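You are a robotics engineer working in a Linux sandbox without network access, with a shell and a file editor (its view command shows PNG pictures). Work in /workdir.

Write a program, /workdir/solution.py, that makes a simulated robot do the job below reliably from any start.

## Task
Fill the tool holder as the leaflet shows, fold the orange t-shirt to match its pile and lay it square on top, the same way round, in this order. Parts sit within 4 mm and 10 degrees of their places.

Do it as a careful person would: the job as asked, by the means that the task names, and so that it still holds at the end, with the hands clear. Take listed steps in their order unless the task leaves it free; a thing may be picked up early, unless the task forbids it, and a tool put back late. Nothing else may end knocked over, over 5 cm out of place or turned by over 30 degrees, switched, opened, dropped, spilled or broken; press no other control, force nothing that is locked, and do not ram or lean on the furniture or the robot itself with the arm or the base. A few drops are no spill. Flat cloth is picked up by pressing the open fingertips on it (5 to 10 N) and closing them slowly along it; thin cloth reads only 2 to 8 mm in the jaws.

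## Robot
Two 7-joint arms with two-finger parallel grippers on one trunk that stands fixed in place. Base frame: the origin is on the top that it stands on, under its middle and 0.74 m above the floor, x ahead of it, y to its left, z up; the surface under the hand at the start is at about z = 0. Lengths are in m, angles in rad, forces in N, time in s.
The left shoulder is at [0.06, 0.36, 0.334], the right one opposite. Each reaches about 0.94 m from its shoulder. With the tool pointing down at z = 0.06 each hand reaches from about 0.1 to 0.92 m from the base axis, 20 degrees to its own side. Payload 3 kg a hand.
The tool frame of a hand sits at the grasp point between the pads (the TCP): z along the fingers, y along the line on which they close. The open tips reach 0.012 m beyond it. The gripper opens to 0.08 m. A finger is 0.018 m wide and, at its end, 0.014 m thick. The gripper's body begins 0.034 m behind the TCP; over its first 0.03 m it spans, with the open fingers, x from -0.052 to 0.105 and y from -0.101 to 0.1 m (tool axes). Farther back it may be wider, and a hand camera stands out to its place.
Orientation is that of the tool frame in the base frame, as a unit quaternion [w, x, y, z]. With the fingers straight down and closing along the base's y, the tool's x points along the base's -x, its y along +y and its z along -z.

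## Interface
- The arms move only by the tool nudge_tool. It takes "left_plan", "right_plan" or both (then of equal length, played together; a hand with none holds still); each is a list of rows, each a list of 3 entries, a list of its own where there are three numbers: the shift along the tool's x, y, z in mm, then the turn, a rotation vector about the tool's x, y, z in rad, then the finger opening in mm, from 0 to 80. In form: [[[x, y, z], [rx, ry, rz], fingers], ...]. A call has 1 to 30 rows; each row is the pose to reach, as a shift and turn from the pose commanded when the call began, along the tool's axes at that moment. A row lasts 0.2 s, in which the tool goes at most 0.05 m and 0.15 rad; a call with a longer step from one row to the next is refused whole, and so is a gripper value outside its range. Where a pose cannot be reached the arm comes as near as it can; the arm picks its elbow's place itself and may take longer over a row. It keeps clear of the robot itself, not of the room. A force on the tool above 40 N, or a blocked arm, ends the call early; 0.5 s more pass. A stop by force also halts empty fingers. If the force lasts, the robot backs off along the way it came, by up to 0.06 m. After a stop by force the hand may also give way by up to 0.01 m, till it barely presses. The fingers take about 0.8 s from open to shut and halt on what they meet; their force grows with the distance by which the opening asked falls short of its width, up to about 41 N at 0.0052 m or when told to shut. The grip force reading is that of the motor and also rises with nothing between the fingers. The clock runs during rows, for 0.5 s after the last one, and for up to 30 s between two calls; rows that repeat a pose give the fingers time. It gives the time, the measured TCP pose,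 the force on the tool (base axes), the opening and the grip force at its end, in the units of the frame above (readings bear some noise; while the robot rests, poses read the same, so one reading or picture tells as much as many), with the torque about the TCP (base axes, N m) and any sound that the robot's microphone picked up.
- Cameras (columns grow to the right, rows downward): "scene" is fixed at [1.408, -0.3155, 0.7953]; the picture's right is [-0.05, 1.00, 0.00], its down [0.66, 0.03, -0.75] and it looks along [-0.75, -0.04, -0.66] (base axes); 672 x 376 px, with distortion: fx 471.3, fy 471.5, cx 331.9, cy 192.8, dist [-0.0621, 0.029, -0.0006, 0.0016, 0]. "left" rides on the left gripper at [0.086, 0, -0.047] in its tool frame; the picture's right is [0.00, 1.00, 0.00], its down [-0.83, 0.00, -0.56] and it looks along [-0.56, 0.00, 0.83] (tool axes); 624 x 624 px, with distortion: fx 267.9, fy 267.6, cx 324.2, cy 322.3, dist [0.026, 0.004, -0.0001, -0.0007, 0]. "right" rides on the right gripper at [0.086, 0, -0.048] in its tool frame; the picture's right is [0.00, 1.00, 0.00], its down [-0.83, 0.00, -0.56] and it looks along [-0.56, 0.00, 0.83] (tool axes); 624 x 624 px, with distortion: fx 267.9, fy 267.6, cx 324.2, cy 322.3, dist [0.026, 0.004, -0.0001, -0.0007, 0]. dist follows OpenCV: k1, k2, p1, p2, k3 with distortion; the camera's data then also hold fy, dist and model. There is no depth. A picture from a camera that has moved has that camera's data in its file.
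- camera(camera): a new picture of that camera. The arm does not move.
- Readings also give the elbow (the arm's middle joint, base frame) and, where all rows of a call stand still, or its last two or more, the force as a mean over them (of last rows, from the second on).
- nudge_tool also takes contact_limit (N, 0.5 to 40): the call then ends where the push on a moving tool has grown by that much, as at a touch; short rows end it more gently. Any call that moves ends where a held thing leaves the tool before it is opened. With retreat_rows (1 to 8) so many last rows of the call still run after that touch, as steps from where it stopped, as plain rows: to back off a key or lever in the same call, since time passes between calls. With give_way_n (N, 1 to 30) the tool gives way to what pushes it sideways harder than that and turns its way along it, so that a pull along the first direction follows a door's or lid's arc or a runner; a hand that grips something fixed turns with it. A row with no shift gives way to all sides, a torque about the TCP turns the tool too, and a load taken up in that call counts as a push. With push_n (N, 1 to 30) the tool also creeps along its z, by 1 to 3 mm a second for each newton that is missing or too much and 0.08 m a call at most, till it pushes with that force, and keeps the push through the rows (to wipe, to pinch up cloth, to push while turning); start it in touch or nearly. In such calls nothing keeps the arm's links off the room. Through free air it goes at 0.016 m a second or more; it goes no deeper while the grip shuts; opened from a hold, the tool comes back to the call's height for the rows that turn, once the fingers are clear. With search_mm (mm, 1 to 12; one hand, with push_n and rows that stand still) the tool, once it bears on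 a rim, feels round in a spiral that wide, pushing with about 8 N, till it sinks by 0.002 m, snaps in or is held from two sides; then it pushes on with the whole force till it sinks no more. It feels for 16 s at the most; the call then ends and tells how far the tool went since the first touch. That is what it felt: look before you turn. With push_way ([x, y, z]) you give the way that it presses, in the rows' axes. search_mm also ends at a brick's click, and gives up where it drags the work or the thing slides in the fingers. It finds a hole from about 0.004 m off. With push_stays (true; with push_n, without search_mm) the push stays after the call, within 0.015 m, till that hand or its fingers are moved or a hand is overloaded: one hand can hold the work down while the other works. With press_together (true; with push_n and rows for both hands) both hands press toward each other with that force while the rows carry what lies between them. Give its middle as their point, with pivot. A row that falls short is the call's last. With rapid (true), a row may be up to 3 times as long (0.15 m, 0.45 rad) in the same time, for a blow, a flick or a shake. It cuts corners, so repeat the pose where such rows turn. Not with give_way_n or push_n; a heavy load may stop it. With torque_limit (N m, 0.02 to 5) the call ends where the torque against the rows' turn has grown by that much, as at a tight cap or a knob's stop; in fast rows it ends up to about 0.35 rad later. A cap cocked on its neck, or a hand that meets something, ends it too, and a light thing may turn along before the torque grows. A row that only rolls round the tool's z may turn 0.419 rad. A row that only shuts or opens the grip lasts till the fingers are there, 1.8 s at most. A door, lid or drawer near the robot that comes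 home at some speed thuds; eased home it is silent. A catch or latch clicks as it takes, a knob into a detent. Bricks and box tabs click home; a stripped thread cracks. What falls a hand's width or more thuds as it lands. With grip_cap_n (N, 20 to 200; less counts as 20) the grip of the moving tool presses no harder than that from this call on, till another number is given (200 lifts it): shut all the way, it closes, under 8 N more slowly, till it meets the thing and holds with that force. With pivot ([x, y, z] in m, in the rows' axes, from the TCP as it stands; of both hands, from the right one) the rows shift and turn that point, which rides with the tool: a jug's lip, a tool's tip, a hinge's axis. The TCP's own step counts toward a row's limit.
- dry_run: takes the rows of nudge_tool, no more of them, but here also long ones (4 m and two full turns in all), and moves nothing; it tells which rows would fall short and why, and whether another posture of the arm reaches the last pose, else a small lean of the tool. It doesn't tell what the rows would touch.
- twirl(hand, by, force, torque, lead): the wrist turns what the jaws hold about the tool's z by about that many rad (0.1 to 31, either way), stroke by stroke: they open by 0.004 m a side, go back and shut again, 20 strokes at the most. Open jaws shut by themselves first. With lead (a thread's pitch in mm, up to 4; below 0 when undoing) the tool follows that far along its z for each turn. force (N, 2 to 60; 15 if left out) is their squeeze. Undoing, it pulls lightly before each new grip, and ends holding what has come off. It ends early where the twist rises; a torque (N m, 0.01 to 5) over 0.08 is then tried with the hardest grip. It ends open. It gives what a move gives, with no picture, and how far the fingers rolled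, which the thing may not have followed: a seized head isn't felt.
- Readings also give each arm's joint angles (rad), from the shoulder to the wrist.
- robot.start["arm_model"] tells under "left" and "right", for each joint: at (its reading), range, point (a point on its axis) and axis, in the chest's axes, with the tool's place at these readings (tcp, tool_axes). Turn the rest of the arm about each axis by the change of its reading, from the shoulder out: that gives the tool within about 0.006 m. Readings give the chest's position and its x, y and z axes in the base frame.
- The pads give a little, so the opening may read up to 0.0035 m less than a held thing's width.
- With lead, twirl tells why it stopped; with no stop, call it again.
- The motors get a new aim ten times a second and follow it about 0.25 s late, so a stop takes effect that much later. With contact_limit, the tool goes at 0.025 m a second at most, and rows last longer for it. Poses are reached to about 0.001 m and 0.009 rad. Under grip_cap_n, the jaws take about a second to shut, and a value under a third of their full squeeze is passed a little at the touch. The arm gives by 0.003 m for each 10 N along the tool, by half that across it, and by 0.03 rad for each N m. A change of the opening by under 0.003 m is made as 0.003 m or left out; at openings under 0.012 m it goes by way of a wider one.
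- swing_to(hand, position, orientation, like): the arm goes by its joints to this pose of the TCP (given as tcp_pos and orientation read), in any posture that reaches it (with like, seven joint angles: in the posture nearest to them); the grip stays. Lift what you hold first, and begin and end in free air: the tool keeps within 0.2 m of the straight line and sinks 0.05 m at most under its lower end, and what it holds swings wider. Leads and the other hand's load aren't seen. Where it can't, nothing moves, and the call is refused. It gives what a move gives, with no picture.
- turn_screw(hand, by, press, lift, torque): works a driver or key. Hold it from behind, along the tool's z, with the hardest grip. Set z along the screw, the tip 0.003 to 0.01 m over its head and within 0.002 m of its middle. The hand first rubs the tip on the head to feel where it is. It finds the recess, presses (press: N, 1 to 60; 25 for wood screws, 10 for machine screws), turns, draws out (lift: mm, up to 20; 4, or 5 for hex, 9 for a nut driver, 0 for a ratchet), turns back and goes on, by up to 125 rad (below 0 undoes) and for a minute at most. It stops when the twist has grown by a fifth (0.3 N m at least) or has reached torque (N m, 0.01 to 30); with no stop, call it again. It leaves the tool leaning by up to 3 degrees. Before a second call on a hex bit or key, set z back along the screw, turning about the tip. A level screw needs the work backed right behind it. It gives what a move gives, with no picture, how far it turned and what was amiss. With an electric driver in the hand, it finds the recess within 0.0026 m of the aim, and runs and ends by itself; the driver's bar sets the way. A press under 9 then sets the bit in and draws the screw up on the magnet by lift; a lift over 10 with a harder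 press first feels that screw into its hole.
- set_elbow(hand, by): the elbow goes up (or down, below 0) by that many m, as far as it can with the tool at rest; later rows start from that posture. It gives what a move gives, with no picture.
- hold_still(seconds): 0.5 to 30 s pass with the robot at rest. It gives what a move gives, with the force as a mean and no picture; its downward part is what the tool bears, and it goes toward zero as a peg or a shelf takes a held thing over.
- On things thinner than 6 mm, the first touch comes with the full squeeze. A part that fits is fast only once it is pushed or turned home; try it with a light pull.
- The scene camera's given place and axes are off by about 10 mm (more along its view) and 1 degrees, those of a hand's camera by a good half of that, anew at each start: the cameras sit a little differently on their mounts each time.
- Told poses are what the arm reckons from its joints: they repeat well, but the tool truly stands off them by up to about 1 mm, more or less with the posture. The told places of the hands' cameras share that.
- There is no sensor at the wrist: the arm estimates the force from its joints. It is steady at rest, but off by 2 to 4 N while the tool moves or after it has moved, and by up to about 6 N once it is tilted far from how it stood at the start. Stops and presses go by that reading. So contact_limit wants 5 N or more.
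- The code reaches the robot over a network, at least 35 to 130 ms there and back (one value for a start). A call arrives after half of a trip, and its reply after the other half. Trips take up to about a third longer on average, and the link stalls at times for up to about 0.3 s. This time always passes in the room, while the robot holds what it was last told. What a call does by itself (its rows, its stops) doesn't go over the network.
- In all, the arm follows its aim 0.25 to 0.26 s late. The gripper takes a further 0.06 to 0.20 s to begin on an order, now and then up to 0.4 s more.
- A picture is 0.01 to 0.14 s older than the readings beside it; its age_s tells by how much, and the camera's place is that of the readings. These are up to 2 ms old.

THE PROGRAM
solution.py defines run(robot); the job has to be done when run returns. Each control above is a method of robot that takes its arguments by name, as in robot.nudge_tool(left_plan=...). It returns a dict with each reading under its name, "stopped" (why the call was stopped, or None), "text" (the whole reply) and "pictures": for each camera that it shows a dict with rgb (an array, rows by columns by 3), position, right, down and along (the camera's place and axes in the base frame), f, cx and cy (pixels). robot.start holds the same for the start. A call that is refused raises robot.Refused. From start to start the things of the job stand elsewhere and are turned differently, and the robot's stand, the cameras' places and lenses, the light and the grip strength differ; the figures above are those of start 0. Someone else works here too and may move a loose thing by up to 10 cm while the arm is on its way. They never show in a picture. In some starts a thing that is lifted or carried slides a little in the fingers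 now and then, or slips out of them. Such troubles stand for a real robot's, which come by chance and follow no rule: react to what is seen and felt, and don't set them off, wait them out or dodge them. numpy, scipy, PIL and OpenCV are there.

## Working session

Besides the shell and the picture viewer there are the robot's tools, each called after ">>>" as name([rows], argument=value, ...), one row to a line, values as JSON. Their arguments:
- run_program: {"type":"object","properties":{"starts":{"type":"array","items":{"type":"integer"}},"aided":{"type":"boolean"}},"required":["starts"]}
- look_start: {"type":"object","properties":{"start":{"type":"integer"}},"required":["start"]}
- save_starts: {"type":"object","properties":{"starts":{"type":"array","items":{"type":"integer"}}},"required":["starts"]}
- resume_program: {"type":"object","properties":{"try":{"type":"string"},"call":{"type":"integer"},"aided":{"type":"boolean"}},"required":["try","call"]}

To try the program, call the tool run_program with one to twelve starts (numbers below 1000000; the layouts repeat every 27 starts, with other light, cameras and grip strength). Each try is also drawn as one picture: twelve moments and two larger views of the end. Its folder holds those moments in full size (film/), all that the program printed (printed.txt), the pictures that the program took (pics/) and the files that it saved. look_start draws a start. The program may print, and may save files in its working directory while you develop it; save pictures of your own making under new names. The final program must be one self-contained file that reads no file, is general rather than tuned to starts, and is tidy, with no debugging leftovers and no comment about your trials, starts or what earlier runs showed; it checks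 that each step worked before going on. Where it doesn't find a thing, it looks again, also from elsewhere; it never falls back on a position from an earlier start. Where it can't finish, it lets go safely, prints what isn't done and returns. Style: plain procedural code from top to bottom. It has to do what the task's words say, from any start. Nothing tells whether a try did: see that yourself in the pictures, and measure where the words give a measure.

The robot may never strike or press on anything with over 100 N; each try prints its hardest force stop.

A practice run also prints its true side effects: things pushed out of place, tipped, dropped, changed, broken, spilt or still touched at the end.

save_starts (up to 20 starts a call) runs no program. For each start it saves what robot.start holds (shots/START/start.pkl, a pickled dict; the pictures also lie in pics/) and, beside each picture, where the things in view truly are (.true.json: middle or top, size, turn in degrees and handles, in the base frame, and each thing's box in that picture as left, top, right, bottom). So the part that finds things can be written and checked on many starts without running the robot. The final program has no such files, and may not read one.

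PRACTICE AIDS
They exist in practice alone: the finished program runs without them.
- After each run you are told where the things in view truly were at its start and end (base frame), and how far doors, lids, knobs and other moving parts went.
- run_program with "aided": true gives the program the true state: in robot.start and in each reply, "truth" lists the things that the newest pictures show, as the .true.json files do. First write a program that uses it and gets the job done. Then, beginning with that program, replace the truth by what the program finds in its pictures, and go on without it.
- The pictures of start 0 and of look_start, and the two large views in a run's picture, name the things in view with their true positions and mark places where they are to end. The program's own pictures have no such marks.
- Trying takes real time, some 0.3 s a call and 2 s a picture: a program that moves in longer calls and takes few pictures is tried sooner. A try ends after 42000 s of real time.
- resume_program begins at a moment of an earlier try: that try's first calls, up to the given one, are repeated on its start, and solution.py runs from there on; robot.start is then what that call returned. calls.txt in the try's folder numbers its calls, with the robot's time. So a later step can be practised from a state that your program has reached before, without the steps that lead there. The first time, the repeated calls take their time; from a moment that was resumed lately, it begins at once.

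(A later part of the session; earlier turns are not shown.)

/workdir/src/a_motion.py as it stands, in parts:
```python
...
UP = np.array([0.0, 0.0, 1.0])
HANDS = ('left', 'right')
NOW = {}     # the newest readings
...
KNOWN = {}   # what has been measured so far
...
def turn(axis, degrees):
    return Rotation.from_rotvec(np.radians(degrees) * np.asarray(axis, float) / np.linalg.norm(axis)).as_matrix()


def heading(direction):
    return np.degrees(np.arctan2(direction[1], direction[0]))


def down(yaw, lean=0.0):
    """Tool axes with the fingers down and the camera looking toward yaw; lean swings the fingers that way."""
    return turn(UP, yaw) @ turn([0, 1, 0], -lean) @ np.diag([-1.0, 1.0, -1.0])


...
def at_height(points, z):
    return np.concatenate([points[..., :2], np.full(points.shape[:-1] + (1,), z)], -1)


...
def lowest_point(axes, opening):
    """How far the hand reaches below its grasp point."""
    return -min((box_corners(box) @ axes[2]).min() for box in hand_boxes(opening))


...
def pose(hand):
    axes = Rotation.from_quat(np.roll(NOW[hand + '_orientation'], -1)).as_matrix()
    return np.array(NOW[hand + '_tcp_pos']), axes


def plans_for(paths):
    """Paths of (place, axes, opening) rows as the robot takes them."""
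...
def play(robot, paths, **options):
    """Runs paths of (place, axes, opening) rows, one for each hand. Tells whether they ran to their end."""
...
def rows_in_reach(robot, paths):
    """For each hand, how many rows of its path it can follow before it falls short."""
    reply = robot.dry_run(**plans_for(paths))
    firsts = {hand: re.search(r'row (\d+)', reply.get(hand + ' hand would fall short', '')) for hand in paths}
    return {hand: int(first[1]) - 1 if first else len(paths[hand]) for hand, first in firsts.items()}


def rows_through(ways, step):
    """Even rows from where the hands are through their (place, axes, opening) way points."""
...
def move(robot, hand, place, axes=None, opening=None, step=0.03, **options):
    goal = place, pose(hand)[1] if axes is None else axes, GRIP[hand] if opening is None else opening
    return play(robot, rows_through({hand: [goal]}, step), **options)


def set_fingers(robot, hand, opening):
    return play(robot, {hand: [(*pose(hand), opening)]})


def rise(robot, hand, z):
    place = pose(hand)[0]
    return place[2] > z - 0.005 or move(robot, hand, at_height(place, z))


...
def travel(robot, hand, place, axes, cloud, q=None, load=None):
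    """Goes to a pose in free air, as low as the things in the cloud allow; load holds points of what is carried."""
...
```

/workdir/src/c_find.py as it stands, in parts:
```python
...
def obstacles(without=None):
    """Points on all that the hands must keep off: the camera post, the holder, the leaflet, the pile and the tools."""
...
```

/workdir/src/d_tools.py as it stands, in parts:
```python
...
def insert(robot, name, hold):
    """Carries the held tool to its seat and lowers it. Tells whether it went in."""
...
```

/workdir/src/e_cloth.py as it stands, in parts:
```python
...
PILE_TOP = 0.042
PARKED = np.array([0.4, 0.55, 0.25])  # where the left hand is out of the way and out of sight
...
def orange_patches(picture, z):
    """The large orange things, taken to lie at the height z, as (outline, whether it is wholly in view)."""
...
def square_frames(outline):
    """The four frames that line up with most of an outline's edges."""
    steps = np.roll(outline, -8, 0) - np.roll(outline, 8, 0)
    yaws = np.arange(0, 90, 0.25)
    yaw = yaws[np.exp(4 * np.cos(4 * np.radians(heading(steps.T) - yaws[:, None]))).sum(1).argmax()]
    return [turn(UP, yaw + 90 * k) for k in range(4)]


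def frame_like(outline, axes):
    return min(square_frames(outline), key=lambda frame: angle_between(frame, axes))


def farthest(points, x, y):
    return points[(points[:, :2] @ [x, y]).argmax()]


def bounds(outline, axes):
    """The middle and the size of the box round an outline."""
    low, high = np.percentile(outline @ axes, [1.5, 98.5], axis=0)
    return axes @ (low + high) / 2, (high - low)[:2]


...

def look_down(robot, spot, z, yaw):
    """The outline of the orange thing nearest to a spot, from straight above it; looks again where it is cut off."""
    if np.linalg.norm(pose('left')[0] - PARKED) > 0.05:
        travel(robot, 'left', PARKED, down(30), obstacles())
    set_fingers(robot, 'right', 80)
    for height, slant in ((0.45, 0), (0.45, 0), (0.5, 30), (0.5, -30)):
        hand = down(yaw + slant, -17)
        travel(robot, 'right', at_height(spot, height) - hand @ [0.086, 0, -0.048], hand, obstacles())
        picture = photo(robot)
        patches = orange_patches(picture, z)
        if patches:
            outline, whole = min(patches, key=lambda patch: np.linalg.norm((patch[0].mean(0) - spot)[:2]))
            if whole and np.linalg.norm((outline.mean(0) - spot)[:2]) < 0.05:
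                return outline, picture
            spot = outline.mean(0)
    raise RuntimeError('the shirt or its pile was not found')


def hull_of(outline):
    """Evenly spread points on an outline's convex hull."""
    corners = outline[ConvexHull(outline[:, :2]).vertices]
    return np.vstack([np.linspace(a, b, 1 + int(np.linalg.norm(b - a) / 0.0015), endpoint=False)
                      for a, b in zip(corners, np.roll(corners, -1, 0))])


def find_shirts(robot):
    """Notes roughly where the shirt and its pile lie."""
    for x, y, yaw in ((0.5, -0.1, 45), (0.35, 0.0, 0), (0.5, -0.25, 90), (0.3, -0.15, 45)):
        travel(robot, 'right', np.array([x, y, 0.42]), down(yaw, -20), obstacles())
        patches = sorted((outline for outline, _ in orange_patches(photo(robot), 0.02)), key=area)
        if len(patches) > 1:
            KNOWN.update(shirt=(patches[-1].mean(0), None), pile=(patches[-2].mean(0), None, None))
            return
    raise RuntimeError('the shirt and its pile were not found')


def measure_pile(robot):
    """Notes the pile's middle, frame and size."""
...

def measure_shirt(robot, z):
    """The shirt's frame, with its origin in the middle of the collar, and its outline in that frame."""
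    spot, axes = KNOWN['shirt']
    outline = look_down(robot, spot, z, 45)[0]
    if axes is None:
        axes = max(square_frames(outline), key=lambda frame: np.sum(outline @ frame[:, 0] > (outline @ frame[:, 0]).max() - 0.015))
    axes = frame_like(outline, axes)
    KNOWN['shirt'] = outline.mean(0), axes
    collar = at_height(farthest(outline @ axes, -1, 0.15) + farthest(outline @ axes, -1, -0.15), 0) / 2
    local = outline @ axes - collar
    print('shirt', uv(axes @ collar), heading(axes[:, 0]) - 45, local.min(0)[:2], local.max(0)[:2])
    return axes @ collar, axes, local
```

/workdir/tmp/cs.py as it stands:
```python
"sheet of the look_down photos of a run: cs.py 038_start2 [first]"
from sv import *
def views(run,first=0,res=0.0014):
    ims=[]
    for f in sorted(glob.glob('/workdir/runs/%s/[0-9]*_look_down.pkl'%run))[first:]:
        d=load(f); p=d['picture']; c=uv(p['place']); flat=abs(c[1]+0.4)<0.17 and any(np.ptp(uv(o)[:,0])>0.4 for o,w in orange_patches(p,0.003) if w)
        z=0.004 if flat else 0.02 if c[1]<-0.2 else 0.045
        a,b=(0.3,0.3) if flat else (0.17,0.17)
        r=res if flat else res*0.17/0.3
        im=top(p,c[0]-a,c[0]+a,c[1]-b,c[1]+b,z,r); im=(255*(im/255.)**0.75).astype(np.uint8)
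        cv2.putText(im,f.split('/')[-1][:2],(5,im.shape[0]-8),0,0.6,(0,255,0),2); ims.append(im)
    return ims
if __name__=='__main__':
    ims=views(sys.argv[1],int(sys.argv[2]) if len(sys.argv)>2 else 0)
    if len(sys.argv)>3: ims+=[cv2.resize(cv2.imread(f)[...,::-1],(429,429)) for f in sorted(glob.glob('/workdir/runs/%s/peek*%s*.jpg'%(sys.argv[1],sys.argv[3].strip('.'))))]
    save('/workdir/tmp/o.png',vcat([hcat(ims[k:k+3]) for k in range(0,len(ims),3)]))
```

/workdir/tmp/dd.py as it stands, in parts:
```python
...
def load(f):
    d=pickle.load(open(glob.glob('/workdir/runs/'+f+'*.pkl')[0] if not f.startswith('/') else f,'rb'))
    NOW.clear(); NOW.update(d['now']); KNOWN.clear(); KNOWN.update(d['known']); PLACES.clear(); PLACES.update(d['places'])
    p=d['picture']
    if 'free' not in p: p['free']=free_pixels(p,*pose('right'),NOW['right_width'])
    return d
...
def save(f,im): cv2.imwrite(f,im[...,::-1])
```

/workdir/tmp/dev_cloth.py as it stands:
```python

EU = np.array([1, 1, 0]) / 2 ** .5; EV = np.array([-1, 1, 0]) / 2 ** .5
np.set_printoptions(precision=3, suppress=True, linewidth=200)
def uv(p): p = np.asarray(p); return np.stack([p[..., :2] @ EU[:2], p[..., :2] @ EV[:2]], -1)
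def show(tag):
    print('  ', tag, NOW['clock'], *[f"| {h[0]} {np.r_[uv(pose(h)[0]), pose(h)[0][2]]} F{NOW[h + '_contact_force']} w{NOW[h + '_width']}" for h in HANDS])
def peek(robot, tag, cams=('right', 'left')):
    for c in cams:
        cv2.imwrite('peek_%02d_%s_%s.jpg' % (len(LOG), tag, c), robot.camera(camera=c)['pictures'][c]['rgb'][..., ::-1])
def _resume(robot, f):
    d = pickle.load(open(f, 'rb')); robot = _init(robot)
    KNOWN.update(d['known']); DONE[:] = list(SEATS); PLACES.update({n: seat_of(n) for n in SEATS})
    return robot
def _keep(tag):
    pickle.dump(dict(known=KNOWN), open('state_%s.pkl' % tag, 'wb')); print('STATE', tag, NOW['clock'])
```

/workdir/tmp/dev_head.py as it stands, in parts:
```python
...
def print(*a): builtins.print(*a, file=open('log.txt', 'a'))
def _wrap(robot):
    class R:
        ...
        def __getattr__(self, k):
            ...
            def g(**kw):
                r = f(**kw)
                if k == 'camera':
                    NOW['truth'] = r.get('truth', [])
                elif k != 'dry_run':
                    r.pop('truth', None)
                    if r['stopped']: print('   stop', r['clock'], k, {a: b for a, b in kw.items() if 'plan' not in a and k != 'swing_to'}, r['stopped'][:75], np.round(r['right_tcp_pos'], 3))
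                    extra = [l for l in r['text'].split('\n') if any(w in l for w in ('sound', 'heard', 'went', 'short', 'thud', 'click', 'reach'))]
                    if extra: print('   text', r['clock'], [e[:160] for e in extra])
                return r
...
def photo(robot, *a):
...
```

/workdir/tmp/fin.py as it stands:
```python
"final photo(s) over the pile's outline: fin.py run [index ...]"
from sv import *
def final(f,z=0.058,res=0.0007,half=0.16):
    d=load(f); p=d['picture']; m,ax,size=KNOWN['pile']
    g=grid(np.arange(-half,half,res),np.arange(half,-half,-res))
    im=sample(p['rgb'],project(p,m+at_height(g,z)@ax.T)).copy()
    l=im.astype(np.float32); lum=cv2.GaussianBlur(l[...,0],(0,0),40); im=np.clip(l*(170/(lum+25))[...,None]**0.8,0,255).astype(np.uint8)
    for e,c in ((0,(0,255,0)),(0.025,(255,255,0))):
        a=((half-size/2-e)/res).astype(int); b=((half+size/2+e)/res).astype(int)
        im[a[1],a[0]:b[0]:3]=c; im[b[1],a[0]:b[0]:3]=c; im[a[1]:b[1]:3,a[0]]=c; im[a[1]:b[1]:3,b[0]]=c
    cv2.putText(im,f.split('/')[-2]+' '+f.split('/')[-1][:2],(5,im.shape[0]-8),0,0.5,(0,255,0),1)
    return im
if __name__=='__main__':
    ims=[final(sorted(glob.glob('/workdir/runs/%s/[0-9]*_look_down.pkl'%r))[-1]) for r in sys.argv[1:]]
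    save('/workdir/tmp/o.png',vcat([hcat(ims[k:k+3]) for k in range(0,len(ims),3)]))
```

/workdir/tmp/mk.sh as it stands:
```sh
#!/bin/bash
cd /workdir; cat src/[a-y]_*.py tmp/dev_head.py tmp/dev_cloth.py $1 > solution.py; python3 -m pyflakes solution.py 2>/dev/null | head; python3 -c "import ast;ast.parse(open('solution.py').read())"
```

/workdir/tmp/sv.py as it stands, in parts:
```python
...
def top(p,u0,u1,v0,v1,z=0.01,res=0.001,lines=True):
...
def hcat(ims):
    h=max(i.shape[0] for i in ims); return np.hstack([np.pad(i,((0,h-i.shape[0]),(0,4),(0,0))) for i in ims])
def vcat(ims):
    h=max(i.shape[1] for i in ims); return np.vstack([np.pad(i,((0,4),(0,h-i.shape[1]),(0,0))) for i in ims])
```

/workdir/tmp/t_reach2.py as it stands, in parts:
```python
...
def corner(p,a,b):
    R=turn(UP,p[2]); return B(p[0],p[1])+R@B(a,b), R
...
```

View /workdir/tmp/o.png

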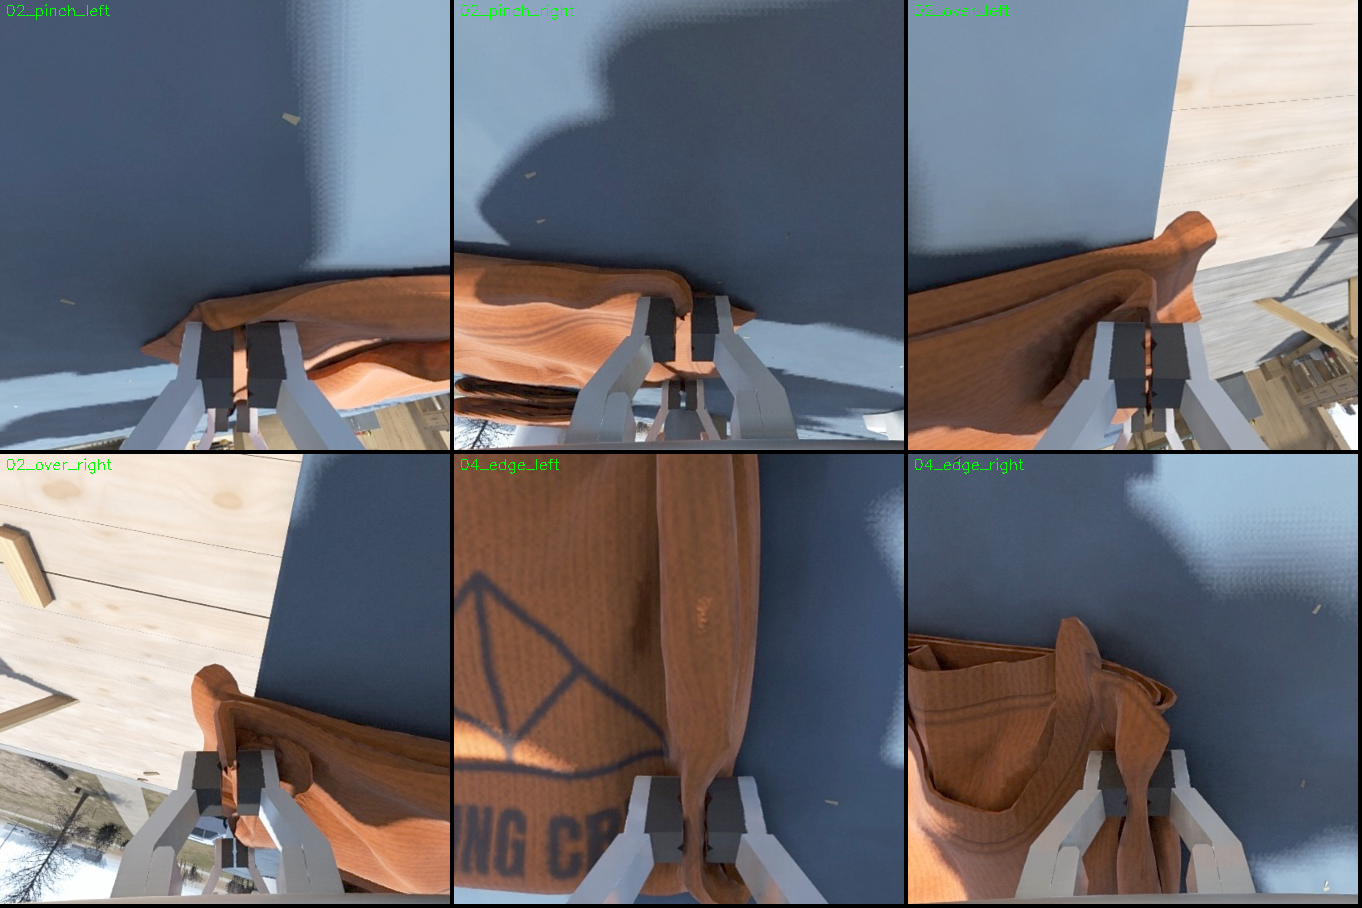

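```bash
cd /workdir; cp src/f_shirt.py tmp/f_shirt_pageturn.py; python3 - <<'E'
s=open('src/e_cloth.py').read()
a=s.index('def look_down'); b=s.index('def hull_of')
s=s[:a]+'''def park_left(robot):
    if np.linalg.norm(pose('left')[0] - PARKED) > 0.05:
        travel(robot, 'left', PARKED, down(30), obstacles())


def look_down(robot, spot, z, yaw):
    """The outline of the orange thing nearest to a spot, from straight above it; looks again where it is cut off."""
    set_fingers(robot, 'right', 80)
    for height, slant in ((0.45, 0), (0.45, 0), (0.5, 30), (0.5, -30)):
        hand = down(yaw + slant, -17)
        park_left(robot)
        travel(robot, 'right', at_height(spot, height) - hand @ [0.086, 0, -0.048], hand, obstacles())
        picture = photo(robot)
        patches = orange_patches(picture, z)
        if patches:
            outline, whole = min(patches, key=lambda patch: np.linalg.norm((patch[0].mean(0) - spot)[:2]))
            if whole and np.linalg.norm((outline.mean(0) - spot)[:2]) < 0.05:
                return outline, picture
            spot = outline.mean(0)
    raise RuntimeError('the shirt or its pile was not found')


'''+s[b:]
s=s.replace("KNOWN.update(shirt=(patches[-1].mean(0), None), pile=(patches[-2].mean(0), None, None))\n            return\n","KNOWN['pile'] = patches[-2].mean(0), None, None\n            return patches[-1].mean(0)\n")
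s=s.replace('"""Notes roughly where the shirt and its pile lie."""','"""Notes roughly where the pile lies, and gives the shirt\'s middle."""')
a=s.index('def measure_shirt')
s=s[:a]+'''def measure_shirt(robot, spot, like, z):
    """The middle of the shirt's collar, its frame and its outline in that frame; like is about the frame expected."""
    outline, KNOWN['picture'] = look_down(robot, spot, z, 45)
    if like is None:
        like = max(square_frames(outline), key=lambda frame: np.sum(outline @ frame[:, 0] > (outline @ frame[:, 0]).max() - 0.015))
    axes = frame_like(outline, like)
    collar = at_height(farthest(outline @ axes, -1, 0.15) + farthest(outline @ axes, -1, -0.15), 0) / 2
    local = outline @ axes - collar
    print('shirt', uv(axes @ collar), heading(axes[:, 0]) - 45, local.min(0)[:2], local.max(0)[:2])
    return axes @ collar, axes, local


def middle_of(shirt):
    origin, axes, outline = shirt
    return at_height(origin + axes @ bounds(outline, np.eye(3))[0], 0)
'''
open('src/e_cloth.py','w').write(s)
E
cat > src/f_shirt.py <<'E'


# ---------------------------------------------------------------- handling cloth

def go(robot, ways, step=0.03):
    return play(robot, rows_through(ways, step))


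def holds_cloth(hand):
    return NOW[hand + '_width'] > 0.0008


def release(robot, hands):
    """Opens the hands where they are and lifts them off the cloth."""
    go(robot, {hand: [(*pose(hand), 30), (pose(hand)[0] + 0.06 * UP, pose(hand)[1], 60)] for hand in hands})


def pinch_edges(robot, edges, bite, thickness):
    """Pinches the cloth's edge at each hand's (point, outward direction, tool axes). Tells whether all hands hold cloth.

    The inner finger holds the cloth down, a bite from its edge, while the outer one, held lower, scoops it up.
    """
    opening, paths = 1000 * bite + 8, {}
    for hand in sorted(edges, reverse=True):
        point, outward, axes = edges[hand]
        inner = at_height(point - bite * outward, lowest_point(axes, 0) + thickness - 0.0025)
        tilt = turn(np.cross(UP, outward), np.degrees(thickness / (bite + 0.015)))
        rows = [(inner + tilt @ outward * width / 2000, tilt @ axes, width) for width in np.linspace(opening, 0, 8)]
        set_fingers(robot, hand, opening)
        if not travel(robot, hand, at_height(rows[0][0], 0.07), rows[0][1], obstacles()):
            raise RuntimeError('the shirt is out of reach')
        paths[hand] = [(rows[0][0] + z * UP, rows[0][1], opening) for z in (0.03, 0.012, 0.004, 0)] + rows + rows[-1:] * 2
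    play(robot, paths)
    show('pinched')
    if all(map(holds_cloth, edges)):
        return True
    release(robot, edges)
    return False


def bow(start, end, height, count):
    """Rows that take a shut hand in a bow from one (place, axes) to another."""
    twist = Rotation.from_matrix(end[1] @ start[1].T).as_rotvec()
    return [(start[0] + (end[0] - start[0]) * (1 - np.cos(np.pi * t)) / 2 + height * np.sin(np.pi * t) * UP,
             Rotation.from_rotvec(t * twist).as_matrix() @ start[1], 0) for t in np.arange(1, count + 1) / count]


def stroke_rows(place, axes, forward, length):
    """Rows that let go, stroke forward and back away upward while the front finger stays put."""
    rows = [(place, axes, 15)] + [(place + part * length * forward, axes, 25) for part in (0.1, 0.3, 0.55, 0.8, 1)]
    return rows + [(place + (length - back) * forward + z * UP, axes, opening)
                   for back, z, opening in ((0.003, 0.01, 31), (0.013, 0.025, 51), (0.025, 0.042, 75), (0.045, 0.06, 75))]


def stroke_out(robot, forward, length):
    """Lets go and strokes the pinched edge flat in each hand's forward direction, as far as that hand reaches."""
    lengths = dict.fromkeys(forward, length)
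    while True:
        paths = {hand: stroke_rows(*pose(hand), forward[hand], lengths[hand]) for hand in forward}
        short = [hand for hand, count in rows_in_reach(robot, paths).items() if count < len(paths[hand]) and lengths[hand] > 0]
        if not short:
            print('   stroke', lengths)
            return play(robot, paths)
        lengths.update({hand: max(lengths[hand] - 0.012, 0) for hand in short})


def slide(robot, spot, z, way):
    """Presses the open fingertips on the cloth at a spot and takes it through (shift, yaw) way points."""
    hand = down(way[0][1])
    set_fingers(robot, 'right', 80)
    if not travel(robot, 'right', at_height(spot, z + 0.055), hand, obstacles()):
        raise RuntimeError('the shirt is out of reach')
    move(robot, 'right', at_height(spot, z + 0.028))
    move(robot, 'right', at_height(spot, z + 0.004), step=0.004, contact_limit=6)
    show('pressed')
    start = pose('right')[0] - 0.0005 * UP
    go(robot, {'right': [(start + shift, down(yaw), 80) for shift, yaw in way]}, 0.015)
    rise(robot, 'right', z + 0.07)


# ---------------------------------------------------------------- folding the shirt

def shoulder_of(hand):
    return at_height(np.array(KNOWN['arms'][hand]['point'][0]), 0)


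def turn_in_flap(robot, shirt, side, corners, creases):
    """Takes the corners over their creases, and slides the shirt until its other side is in reach. Gives the slide."""
    origin, axes, outline = shirt
    outward, bite = side * axes[:, 1], 0.025
    hands = {'left': axes @ down(0), 'right': axes @ down(0, -15)}
    if not pinch_edges(robot, {hand: (origin + axes @ corners[hand], outward, hands[hand]) for hand in corners}, bite, 0.003):
        return 0
    hands['right'], paths = axes @ down(0, -30), {}
    for hand in corners:
        reach = max(side * corners[hand][1] - bite - creases[hand], 0.015)
        end = at_height(pose(hand)[0] - 2 * reach * outward, 0.024 if hand == 'left' else 0.028 - 0.004 * side)
        paths[hand] = bow((pose(hand)[0] + 0.006 * UP, pose(hand)[1]), (end, hands[hand]), 0.72 * reach, 14)
    play(robot, paths)
    show('over')
    shift = max(np.linalg.norm((origin + axes @ farthest(outline, 1, -side) - shoulder_of('left'))[:2]) - 0.765, 0)
    if shift:
        ends = {hand: at_height(paths[hand][-1][0], lowest_point(hands[hand], 0) + 0.004) for hand in corners}
        go(robot, {hand: [(ends[hand] + way, hands[hand], 0) for way in (0, shift * axes[:, 1], shift * axes[:, 1] + 0.008 * UP)]
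                   for hand in corners}, 0.012)
    stroke_out(robot, dict.fromkeys(corners, -outward), 0.045)
    return shift


def fold_side(robot, shirt, side):
    """Folds the left (1) or right (-1) side in over the back, to half the pile's width."""
    half = KNOWN['pile'][2][1] / 2
    creases = {'left': half - 0.006, 'right': half + 0.003}
    for attempt in range(4):
        origin, axes, outline = shirt
        corners = {'left': farthest(outline, 1, side) - [0.015, 0, 0], 'right': farthest(outline[outline[:, 0] < 0.28], 0, side) + [0.006, 0, 0]}
        corners = {hand: corner for hand, corner in corners.items() if side * corner[1] > half + 0.02}
        if not corners:
            return shirt
        if attempt < 3:
            shift = turn_in_flap(robot, shirt, side, corners, creases)
            shirt = measure_shirt(robot, origin + axes @ [0.22, shift - 0.03 * (side + 1), 0], axes, 0.004)
    raise RuntimeError('a side of the shirt would not fold in')


def draw_from_base(robot, shirt):
    """Slides the strip along until there is room for the hands between its collar and the right arm's base."""
    for _ in range(3):
        origin, axes, _ = shirt
        lacking = 0.195 - (origin - shoulder_of('right')) @ axes[:, 0]
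        if lacking < 0.008:
            return shirt
        yaw = heading(axes[:, 0])
        slide(robot, origin + 0.36 * axes[:, 0], 0.004, [(0, yaw), (lacking * axes[:, 0], yaw)])
        shirt = measure_shirt(robot, middle_of(shirt) + lacking * axes[:, 0], axes, 0.005)
    raise RuntimeError('the shirt would not slide')


def fold_collar(robot, shirt):
    """Takes the strip by its shoulders and lays them on its hem, so that the front comes up."""
    bite, length = 0.024, KNOWN['pile'][2][0]
    for _ in range(3):
        origin, axes, outline = shirt
        along, upper = axes[:, 0], outline[outline[:, 0] < 0.1]
        hands = {'left': axes @ down(-90, 14), 'right': axes @ down(90, 14)}
        ys = {'left': upper[:, 1].max() - 0.024, 'right': upper[:, 1].min() + 0.024}
        spots = {hand: np.array([upper[abs(upper[:, 1] - y) < 0.004, 0].min(), y, 0]) for hand, y in ys.items()}
        if not pinch_edges(robot, {hand: (origin + axes @ spots[hand], -along, hands[hand]) for hand in HANDS}, bite, 0.005):
            shirt = measure_shirt(robot, middle_of(shirt), axes, 0.005)
            continue
        ways, last = {}, {'left': down(-90, 18), 'right': down(90, 5)}
        for hand in HANDS:
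            start, reach = pose(hand)[0] + 0.008 * UP, length + 0.012 - spots[hand][0] - bite
            end = at_height(start + axes @ [2 * reach, 0.05 * ys[hand], 0], 0.036), axes @ turn([0, 1, 0], 30) @ last[hand]
            ways[hand] = bow((start, pose(hand)[1]), end, 0.7 * reach, 20)
        go(robot, ways, 0.035)
        show('over'); peek(robot, 'over')
        stroke_out(robot, dict.fromkeys(HANDS, along), 0.03)
        shirt = measure_shirt(robot, origin + 0.37 * along, turn(UP, 180) @ axes, 0.015)
        if abs(np.ptp(shirt[2][:, 0]) - length) < 0.04:
            return shirt
        break
    raise RuntimeError('the shirt would not fold in half')


def turn_round(robot, shirt):
    """Slides the folded shirt before its pile and turns it the same way round."""
    middle, square, _ = KNOWN['pile']
    along = turn(UP, 180) @ shirt[1][:, 0]
    goal = middle - 0.33 * square[:, 1]
    goal -= max((goal - middle_of(shirt)) @ along + 0.04, 0) * along
    for _ in range(3):
        spot = middle_of(shirt)
        spin = (heading(square[:, 0]) - heading(shirt[1][:, 0]) + 90) % 360 - 90
        if abs(spin) < 15 and np.linalg.norm(goal - spot) < 0.04:
            return shirt
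        first = min(215 - 1.05 * spin, 45)
        slide(robot, spot, 0.01, [(0, first)] + [(goal - spot, first + part * spin) for part in (0.1, 0.58, 1.05)])
        shirt = measure_shirt(robot, goal, square, 0.015)
    raise RuntimeError('the folded shirt would not turn')


# How the hands may be turned as they land on the pile, the gentlest first: yaw, lean and roll in the pile's frame.
LANDINGS = {'left': [(-15, -40, 5), (-30, -45, 10), (-45, -45, 10)], 'right': [(0, -20, 5), (10, -10, 15), (25, 0, 20)]}


def landing_paths(robot, xs, y):
    """Paths that draw the pinched edge over the pile, to y in its frame or as near to that as both hands get."""
    middle, square, _ = KNOWN['pile']
    choices = dict.fromkeys(HANDS, 0)
    while y > 0:
        ways = {}
        for hand in HANDS:
            (start, frame), end = pose(hand), middle + square @ [xs[hand], y, PILE_TOP + 0.033]
            yaw, lean, roll = LANDINGS[hand][choices[hand]]
            last = square @ turn(UP, yaw) @ turn([1, 0, 0], roll) @ down(0, lean)
            ways[hand] = [(start + 0.02 * UP + 0.005 * square[:, 1], frame, 0), (end + square @ [0, -0.26, 0.03], frame, 0),
                          (end + square @ [0, -0.02, 0.015], last, 0), (end, last, 0)]
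        tried = {hand: way + stroke_rows(*way[-1][:2], square[:, 1], 0.008)[5:] for hand, way in ways.items()}
        short = [hand for hand, count in rows_in_reach(robot, tried).items() if count < len(tried[hand])]
        if not short:
            print('   landing', choices, round(y, 3))
            return rows_through(ways, 0.02)
        y -= 0.008 * all(choices[hand] == len(LANDINGS[hand]) - 1 for hand in short)
        choices.update({hand: min(choices[hand] + 1, len(LANDINGS[hand]) - 1) for hand in short})
    raise RuntimeError('the pile is out of reach')


def draw_onto_pile(robot, shirt):
    """Takes the folded shirt by the side next to the pile and draws it up on top."""
    bite, square = 0.032, KNOWN['pile'][1]
    for _ in range(3):
        origin, axes, outline = shirt
        middle, (length, width) = bounds(outline, np.eye(3))
        xs = {'left': length / 2 - 0.04, 'right': 0.05 - length / 2}
        hands = {'left': axes @ down(-8, -35), 'right': axes @ down(0, -12)}
        edges = {hand: origin + axes @ [middle[0] + x, outline[abs(outline[:, 0] - middle[0] - x) < 0.015, 1].max(), 0] for hand, x in xs.items()}
        if pinch_edges(robot, {hand: (edges[hand], np.cross(UP, np.cross(hands[hand][:, 1], UP)), hands[hand]) for hand in HANDS}, bite, 0.01):
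            play(robot, landing_paths(robot, xs, width / 2 - bite - 0.005))
            show('on'); peek(robot, 'on')
            stroke_out(robot, {hand: np.cross(UP, np.cross(pose(hand)[1][:, 1], UP)) for hand in HANDS}, 0.03)
            go(robot, {hand: [(pose(hand)[0] + square @ [0.4 * xs[hand], -0.18, 0.05], square @ down(0, -20), 80)] for hand in HANDS})
            show('out')
            return shirt
        shirt = measure_shirt(robot, middle_of(shirt), axes, 0.015)
    raise RuntimeError('the folded shirt could not be taken up')
E
cat >> tmp/dev_cloth.py <<'E'
def _last_state(run, tag=None):
    import glob
    return '/workdir/runs/%s/state_%s.pkl' % (run, tag) if tag else sorted(glob.glob('/workdir/runs/%s/*_look_round.pkl' % run))[-1]
def _steps(robot, first):
    "runs the shirt's steps from a state on"
    shirt = KNOWN.get('_shirt')
    def keep(tag): KNOWN['_shirt'] = shirt; _keep(tag)
    if first < 'a':
        spot = find_shirts(robot); measure_pile(robot); shirt = measure_shirt(robot, spot, None, 0.003); keep('a')
    if first < 'b': shirt = fold_side(robot, shirt, 1); keep('b')
    if first < 'c': shirt = fold_side(robot, shirt, -1); keep('c')
    if first < 'd': shirt = draw_from_base(robot, shirt); keep('d')
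    if first < 'e': shirt = fold_collar(robot, shirt); keep('e')
    if first < 'f': shirt = turn_round(robot, shirt); keep('f')
    if first < 'g': shirt = draw_onto_pile(robot, shirt); keep('g')
    look_down(robot, KNOWN['pile'][0], 0.05, 0)
E
cat > tmp/r1.py <<'E'

def run(robot):
    robot = _resume(robot, _last_state('037_start16'))
    _steps(robot, '')
E
tmp/mk.sh tmp/r1.py; python3 - <<'E'
import sys; sys.path.insert(0,'/workdir/tmp')
from sv import *
load('043_start2/00')
print(uv(shoulder_of('left')),uv(shoulder_of('right')), turn([0,1,0],30)@[0,0,-1])
E
```

```text
[0.297  0.2121] [-0.2121 -0.297 ] [-0.5    0.    -0.866]
```

```bash
cd /workdir; sed -i 's/@ along + 0.04, 0)/@ along + 0.06, 0)/' src/f_shirt.py; tmp/mk.sh tmp/r1.py
```

```text
(no output)
```

>>> resume_program(try="037_start16", call=207, aided=true)

```text
start 16: the program crashed; ended at 445 s after 69 calls; force stops 0; side effects: none; picture: runs/044_start16/film.png
truly, at the start (base frame, m): chalk reel middle [0.907, -0.34, 0.016], turned 130.0 degrees; pocket tape middle [0.83, -0.376, 0.015], turned 130.0 degrees; plumb bob middle [0.762, -0.334, 0.013], turned 133.0 degrees; white crayon middle [0.69, -0.322, 0.009], turned 134.0 degrees; black crayon middle [0.648, -0.254, 0.009], turned 130.0 degrees; chalk flask middle [0.866, -0.433, 0.051], turned 132.0 degrees; orange t-shirt middle [0.418, -0.19, 0.002], its own corners (two of the hem, then the upper outer ends) [[0.473, 0.122, 0.002], [0.73, -0.136, 0.003], [0.522, -0.474, 0.003], [0.134, -0.086, 0.003]], the middle of its top edge [0.26, -0.349, 0.002], 100% lying open; folded orange t-shirt middle [0.187, 0.146, 0.031], turned 154.0 degrees; folded orange t-shirt middle [0.195, 0.141, 0.01],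 turned 151.0 degrees
truly, at the end (base frame, m): chalk reel middle [0.765, -0.497, 0.053], turned 135.0 degrees; pocket tape middle [0.686, -0.417, 0.052], turned -145.0 degrees; plumb bob middle [0.666, -0.514, 0.049], turned -45.0 degrees; white crayon middle [0.739, -0.583, 0.064], turned -19.0 degrees; black crayon middle [0.706, -0.55, 0.064], turned -2.0 degrees; chalk flask middle [0.626, -0.47, 0.059], turned 107.0 degrees; orange t-shirt middle [0.416, -0.105, 0.006], its own corners (two of the hem, then the upper outer ends) [[0.576, 0.095, 0.015], [0.608, 0.064, 0.014], [0.291, -0.156, 0.021], [0.363, -0.225, 0.015]], the middle of its top edge [0.263, -0.266, 0.002], 52% lying open; folded orange t-shirt middle [0.187, 0.146, 0.031], turned 154.0 degrees; folded orange t-shirt middle [0.195, 0.141, 0.01], turned 151.0 degrees
Traceback (most recent call last):
  File "solution.py", line 1357, in run
    _steps(robot, '')
    ~~~~~~^^^^^^^^^^^
  File "solution.py", line 1350, in _steps
    if first < 'e': shirt = fold_collar(robot, shirt); keep('e')
                            ~~~~~~~~~~~^^^^^^^^^^^^^^
  File "solution.py", line 1207, in fold_collar
    if not pinch_edges(robot, {hand: (origin + axes @ spots[hand], -along, hands[hand]) for hand in HANDS}, bite, 0.005):
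           ~~~~~~~~~~~^^^^^^^^^^^^^^^^^^^^^^^^^^^^^^^^^^^^^^^^^^^^^^^^^^^^^^^^^^^^^^^^^^^^^^^^^^^^^^^^^^^^^^^^^^^^^^^^^^
  File "solution.py", line 1090, in pinch_edges
    raise RuntimeError('the shirt is out of reach')
RuntimeError: the shirt is out of reach
```

```bash
cd /workdir/tmp; cat ../runs/044_start16/log.txt; tail -12 ../runs/044_start16/calls.txt | tr '\n' ';'; python3 cs.py 044_start16 2
```

```text
   0 find_shirts None 344.9 None
   1 look_down None 352.4 None
pile [ 0.235 -0.027] 18.750000000000007 [0.234 0.208]
   2 look_down None 356.9 None
shirt [-0.077 -0.431] -0.25 [-0.    -0.279] [0.499 0.279]
STATE a 356.9
   pinched 369.6 | l [ 0.405 -0.281  0.014] F[-1.5, 2.7, 4.0] w0.0053 | r [ 0.055 -0.177  0.016] F[-1.7, 2.8, 7.4] w0.0032
   over 373.0 | l [ 0.404 -0.39   0.023] F[-0.8, 1.4, 1.1] w0.0053 | r [ 0.054 -0.472  0.022] F[0.4, 2.4, -0.5] w0.0032
   stroke {'left': 0.045, 'right': 0.045}
   3 look_down None 385.3 None
shirt [-0.073 -0.368] 0.25 [-0.001 -0.278] [0.501 0.102]
STATE b 385.3
   pinched 398.7 | l [ 0.411 -0.515  0.014] F[-0.5, 0.3, 5.0] w0.0035 | r [ 0.062 -0.622  0.016] F[3.6, -0.3, 5.6] w0.0024
   over 402.1 | l [ 0.411 -0.415  0.023] F[-1.6, 0.4, 1.2] w0.0035 | r [ 0.06  -0.328  0.031] F[1.3, 0.2, -0.5] w0.0024
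   stroke {'left': 0.045, 'right': 0.045}
   4 look_down None 416.6 None
shirt [-0.07  -0.376] 1.499999999999993 [-0.    -0.102] [0.501 0.102]
STATE c 416.6
   stop 423.6 nudge_tool {'contact_limit': 6} stopped in row 6 (right hand): the force on the tool changed by as much as  [ 0.465 -0.053  0.018]
   pressed 423.6 | l [0.671 0.106 0.25 ] F[-0.8, 1.0, 0.6] w0.0752 | r [ 0.291 -0.366  0.018] F[1.0, 0.5, 2.8] w0.0794
   5 look_down None 430.1 None
shirt [-0.016 -0.375] 1.25 [-0.001 -0.101] [0.497 0.102]
STATE d 430.1
261 427.0 s nudge_tool;262 429.3 s swing_to;263 430.1 s nudge_tool;264 430.4 s camera;265 431.7 s nudge_tool;266 434.5 s swing_to;267 437.3 s swing_to;268 438.1 s nudge_tool;269 439.3 s nudge_tool;270 441.9 s swing_to;271 443.9 s swing_to;272 445.3 s swing_to;
```

View /workdir/tmp/o.png

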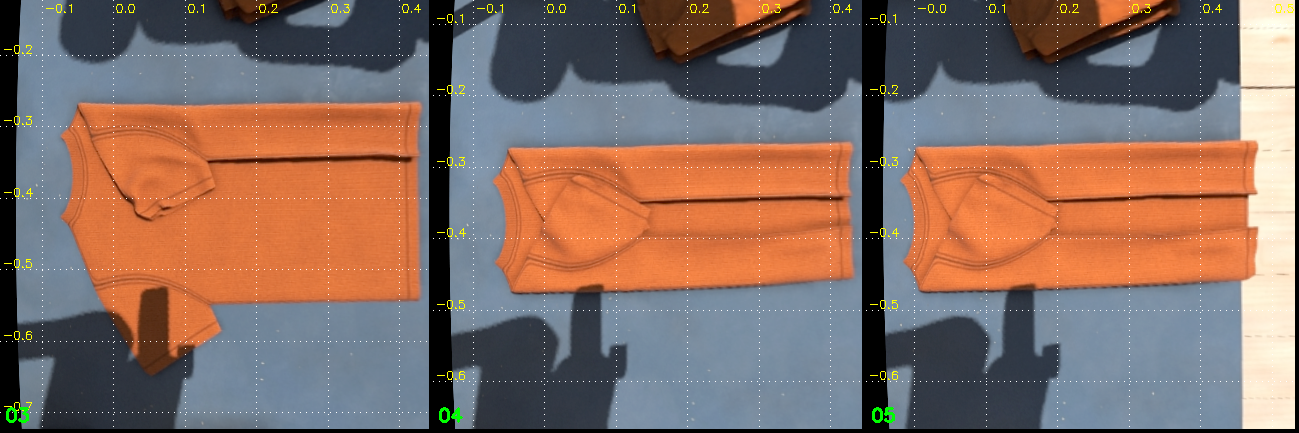

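```bash
cd /workdir; python3 - <<'E'
s=open('tmp/dev_head.py').read()
s=s.replace("                r = f(**kw)\n","""                try: r = f(**kw)
                except robot.Refused as e:
                    print('   refused', k, kw.get('hand'), str(e)[:200]); raise
""")
open('tmp/dev_head.py','w').write(s)
E
cat > tmp/r1.py <<'E'

def run(robot):
    robot = _resume(robot, _last_state('044_start16', 'd'))
    origin, axes, outline = KNOWN['_shirt']
    show('now'); print(NOW['left_joint angles'], NOW['right_joint angles'], uv(NOW['left_elbow']), uv(NOW['right_elbow']))
    def at(x, y, z): return origin + axes @ [x, y, z]
    print(travel(robot, 'left', at(0.1, 0.16, 0.12), axes @ down(-90, 14), obstacles())); show('staged')
    print(NOW['left_joint angles'], uv(NOW['left_elbow']), uv(NOW['right_elbow']))
    for dx in (0.0, 0.015, 0.03, 0.05):
        for lean in (14, 5):
          for tilt in (-7, 0):
            T = turn([0, 1, 0], tilt)
            paths = {'left': [(at(0.02 + dx, 0.078, z), axes @ T @ down(-90, lean), 32) for z in (0.1, 0.07, 0.017)],
                     'right': [(at(0.02 + dx, -0.078, z), axes @ T @ down(90, 14), 32) for z in (0.1, 0.07, 0.017)]}
            r = robot.dry_run(**plans_for(paths))
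            print(dx, lean, tilt, {h: r.get(h + ' hand would fall short', '')[:150] for h in HANDS})
E
tmp/mk.sh tmp/r1.py
```

```text
(no output)
```

>>> resume_program(try="044_start16", call=269, aided=true)

```text
start 16: the program ran to its end; ended at 441 s after 18 calls; force stops 0; side effects: none; picture: runs/045_start16/film.png
truly, at the start (base frame, m): chalk reel middle [0.907, -0.34, 0.016], turned 130.0 degrees; pocket tape middle [0.83, -0.376, 0.015], turned 130.0 degrees; plumb bob middle [0.762, -0.334, 0.013], turned 133.0 degrees; white crayon middle [0.69, -0.322, 0.009], turned 134.0 degrees; black crayon middle [0.648, -0.254, 0.009], turned 130.0 degrees; chalk flask middle [0.866, -0.433, 0.051], turned 132.0 degrees; orange t-shirt middle [0.418, -0.19, 0.002], its own corners (two of the hem, then the upper outer ends) [[0.473, 0.122, 0.002], [0.73, -0.136, 0.003], [0.522, -0.474, 0.003], [0.134, -0.086, 0.003]], the middle of its top edge [0.26, -0.349, 0.002], 100% lying open; folded orange t-shirt middle [0.187, 0.146, 0.031], turned 154.0 degrees; folded orange t-shirt middle [0.195, 0.141, 0.01], turned 151.0 degrees
truly, at the end (base frame, m): chalk reel middle [0.765, -0.497, 0.053], turned 135.0 degrees; pocket tape middle [0.686, -0.417, 0.052], turned -145.0 degrees; plumb bob middle [0.666, -0.514, 0.049], turned -45.0 degrees; white crayon middle [0.739, -0.583, 0.064], turned -19.0 degrees; black crayon middle [0.706, -0.55, 0.064], turned -2.0 degrees; chalk flask middle [0.626, -0.47, 0.059], turned 107.0 degrees; orange t-shirt middle [0.416, -0.105, 0.006], its own corners (two of the hem, then the upper outer ends) [[0.575, 0.095, 0.016], [0.59, 0.072, 0.016], [0.294, -0.158, 0.021], [0.365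, -0.225, 0.015]], the middle of its top edge [0.265, -0.268, 0.002], 51% lying open; folded orange t-shirt middle [0.187, 0.146, 0.031], turned 154.0 degrees; folded orange t-shirt middle [0.195, 0.141, 0.01], turned 151.0 degrees
```

```bash
cd /workdir; cat runs/045_start16/log.txt
```

```text
   now 435.0 | l [0.672 0.106 0.25 ] F[0.2, 0.6, 0.5] w0.0322 | r [ 0.005 -0.451  0.07 ] F[0.0, 0.6, 0.4] w0.0318
[-0.464, -0.365, -0.045, 2.686, -0.021, 0.822, 0.033] [0.049, -0.042, 0.159, 3.002, 0.932, 0.356, -3.091] [0.264 0.227] [-0.153 -0.334]
True
   staged 439.4 | l [ 0.08  -0.213  0.12 ] F[-1.9, 2.0, -0.4] w0.0322 | r [ 0.005 -0.45   0.07 ] F[0.0, -0.1, 0.2] w0.0318
[1.26, 0.162, -0.049, 2.588, -0.524, 0.192, 0.949] [0.24  0.093] [-0.153 -0.332]
0.0 14 -7 {'left': "row 2, 3 (row 2: the arm would meet the robot's body; short by 0.024 m and 0.0 rad; no clear posture reaches the last pose from here; it does with the", 'right': ''}
0.0 14 0 {'left': '', 'right': ''}
0.0 5 -7 {'left': "row 2, 3 (row 2: the arm would meet the robot's body; short by 0.025 m and 0.0 rad; no clear posture reaches the last pose from here; it does with the", 'right': ''}
0.0 5 0 {'left': '', 'right': ''}
0.015 14 -7 {'left': '', 'right': ''}
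0.015 14 0 {'left': '', 'right': ''}
0.015 5 -7 {'left': '', 'right': ''}
0.015 5 0 {'left': '', 'right': ''}
0.03 14 -7 {'left': '', 'right': ''}
0.03 14 0 {'left': '', 'right': ''}
0.03 5 -7 {'left': '', 'right': ''}
0.03 5 0 {'left': '', 'right': ''}
0.05 14 -7 {'left': '', 'right': ''}
0.05 14 0 {'left': '', 'right': ''}
0.05 5 -7 {'left': '', 'right': ''}
0.05 5 0 {'left': '', 'right': ''}
```

```bash
cd /workdir; python3 - <<'E'
s=open('src/f_shirt.py').read()
s=s.replace("lacking = 0.195 - ","lacking = 0.217 - ").replace("if lacking < 0.008:","if lacking < 0.006:")
s=s.replace("ways, last = {}, {'left': down(-90, 18), 'right': down(90, 5)}","ways, last = {}, {'left': turn([0, 1, 0], 30) @ down(-90, 18), 'right': turn([0, 1, 0], 20) @ down(90, 5)}")
s=s.replace("axes @ turn([0, 1, 0], 30) @ last[hand]","axes @ last[hand]")
open('src/f_shirt.py','w').write(s)
E
cat > tmp/r1.py <<'E'

def run(robot):
    robot = _resume(robot, _last_state('044_start16', 'c'))
    _steps(robot, 'c')
E
tmp/mk.sh tmp/r1.py; grep -n camera runs/044_start16/calls.txt | tail -3
```

```text
237:237 385.7 s camera
253:253 417.0 s camera
264:264 430.4 s camera
```

>>> resume_program(try="044_start16", call=253, aided=true)

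```text
start 16: the program crashed; ended at 521 s after 59 calls; force stops 0; side effects: none; picture: runs/046_start16/film.png
truly, at the start (base frame, m): chalk reel middle [0.907, -0.34, 0.016], turned 130.0 degrees; pocket tape middle [0.83, -0.376, 0.015], turned 130.0 degrees; plumb bob middle [0.762, -0.334, 0.013], turned 133.0 degrees; white crayon middle [0.69, -0.322, 0.009], turned 134.0 degrees; black crayon middle [0.648, -0.254, 0.009], turned 130.0 degrees; chalk flask middle [0.866, -0.433, 0.051], turned 132.0 degrees; orange t-shirt middle [0.418, -0.19, 0.002], its own corners (two of the hem, then the upper outer ends) [[0.473, 0.122, 0.002], [0.73, -0.136, 0.003], [0.522, -0.474, 0.003], [0.134, -0.086, 0.003]], the middle of its top edge [0.26, -0.349, 0.002], 100% lying open; folded orange t-shirt middle [0.187, 0.146, 0.031], turned 154.0 degrees; folded orange t-shirt middle [0.195, 0.141, 0.01], turned 151.0 degrees
truly, at the end (base frame, m): chalk reel middle [0.765, -0.497, 0.053], turned 135.0 degrees; pocket tape middle [0.686, -0.417, 0.052], turned -145.0 degrees; plumb bob middle [0.666, -0.514, 0.049], turned -45.0 degrees; white crayon middle [0.739, -0.583, 0.064], turned -19.0 degrees; black crayon middle [0.706, -0.55, 0.064], turned -2.0 degrees; chalk flask middle [0.626, -0.47, 0.059], turned 107.0 degrees; orange t-shirt middle [0.431, -0.089, 0.005], its own corners (two of the hem, then the upper outer ends) [[0.589, 0.113, 0.004], [0.608, 0.086, 0.004], [0.308, -0.142, 0.02], [0.383, -0.21, 0.015]], the middle of its top edge [0.284, -0.251, 0.002], 50% lying open
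Traceback (most recent call last):
  File "solution.py", line 1359, in run
    _steps(robot, 'c')
    ~~~~~~^^^^^^^^^^^^
  File "solution.py", line 1352, in _steps
    if first < 'e': shirt = fold_collar(robot, shirt); keep('e')
                            ~~~~~~~~~~~^^^^^^^^^^^^^^
  File "solution.py", line 1222, in fold_collar
    raise RuntimeError('the shirt would not fold in half')
RuntimeError: the shirt would not fold in half
```

```bash
cd /workdir/tmp; cat > sh.py <<'E'
"sh.py run first [peek tags]: look_down photos from the first on, the last over the pile's outline"
from cs import *
from fin import final
r=sys.argv[1]; fs=sorted(glob.glob('/workdir/runs/%s/[0-9]*_look_down.pkl'%r))[int(sys.argv[2]):]
vs=views(r,int(sys.argv[2])); ims=[]
for f,v in zip(fs,vs):
    d=load(f); over=KNOWN['pile'][1] is not None and np.linalg.norm((d['picture']['place']-KNOWN['pile'][0])[:2])<0.1
    ims.append(cv2.resize(final(f),(429,429),interpolation=cv2.INTER_AREA) if over else v)
for t in sys.argv[3:]:
    for f in sorted(glob.glob('/workdir/runs/%s/peek*_%s*.jpg'%(r,t))):
        im=cv2.imread(f)[...,::-1][120:549,100:529]; ims.append((255*(im/255.)**0.65).astype(np.uint8))
save('o.png',vcat([hcat(ims[k:k+3]) for k in range(0,len(ims),3)]))
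E
r=$(ls ../runs | tail -1); cat ../runs/$r/log.txt; python3 sh.py $r 1 over on_l
```

```text
   stop 419.4 nudge_tool {'contact_limit': 6} stopped in row 6 (right hand): the force on the tool changed by as much as  [ 0.465 -0.053  0.018]
   pressed 419.4 | l [0.672 0.106 0.25 ] F[0.2, 0.5, 1.0] w0.0745 | r [ 0.291 -0.366  0.018] F[0.2, -1.1, 2.5] w0.0798
   0 look_down None 426.1 None
shirt [ 0.007 -0.379] 2.75 [-0.001 -0.103] [0.49  0.101]
STATE d 426.1
   pinched 443.4 | l [ 0.039 -0.3    0.017] F[-2.8, -0.2, 6.4] w0.0 | r [ 0.046 -0.455  0.017] F[0.4, -0.9, 6.6] w0.0018
   1 look_down None 457.0 None
shirt [ 0.007 -0.38 ] 2.75 [-0.001 -0.102] [0.488 0.102]
   pinched 474.1 | l [ 0.038 -0.301  0.017] F[-1.0, -0.6, 2.5] w0.0 | r [ 0.052 -0.456  0.017] F[0.8, -0.2, 5.0] w0.0014
   2 look_down None 488.7 None
shirt [ 0.01  -0.379] 2.75 [-0.002 -0.102] [0.486 0.102]
   pinched 505.7 | l [ 0.041 -0.3    0.017] F[-0.5, 0.5, 3.0] w0.0 | r [ 0.053 -0.456  0.017] F[-1.1, -1.3, 4.6] w0.0018
   3 look_down None 520.7 None
shirt [ 0.011 -0.379] 3.000000000000007 [-0.003 -0.102] [0.487 0.102]
```

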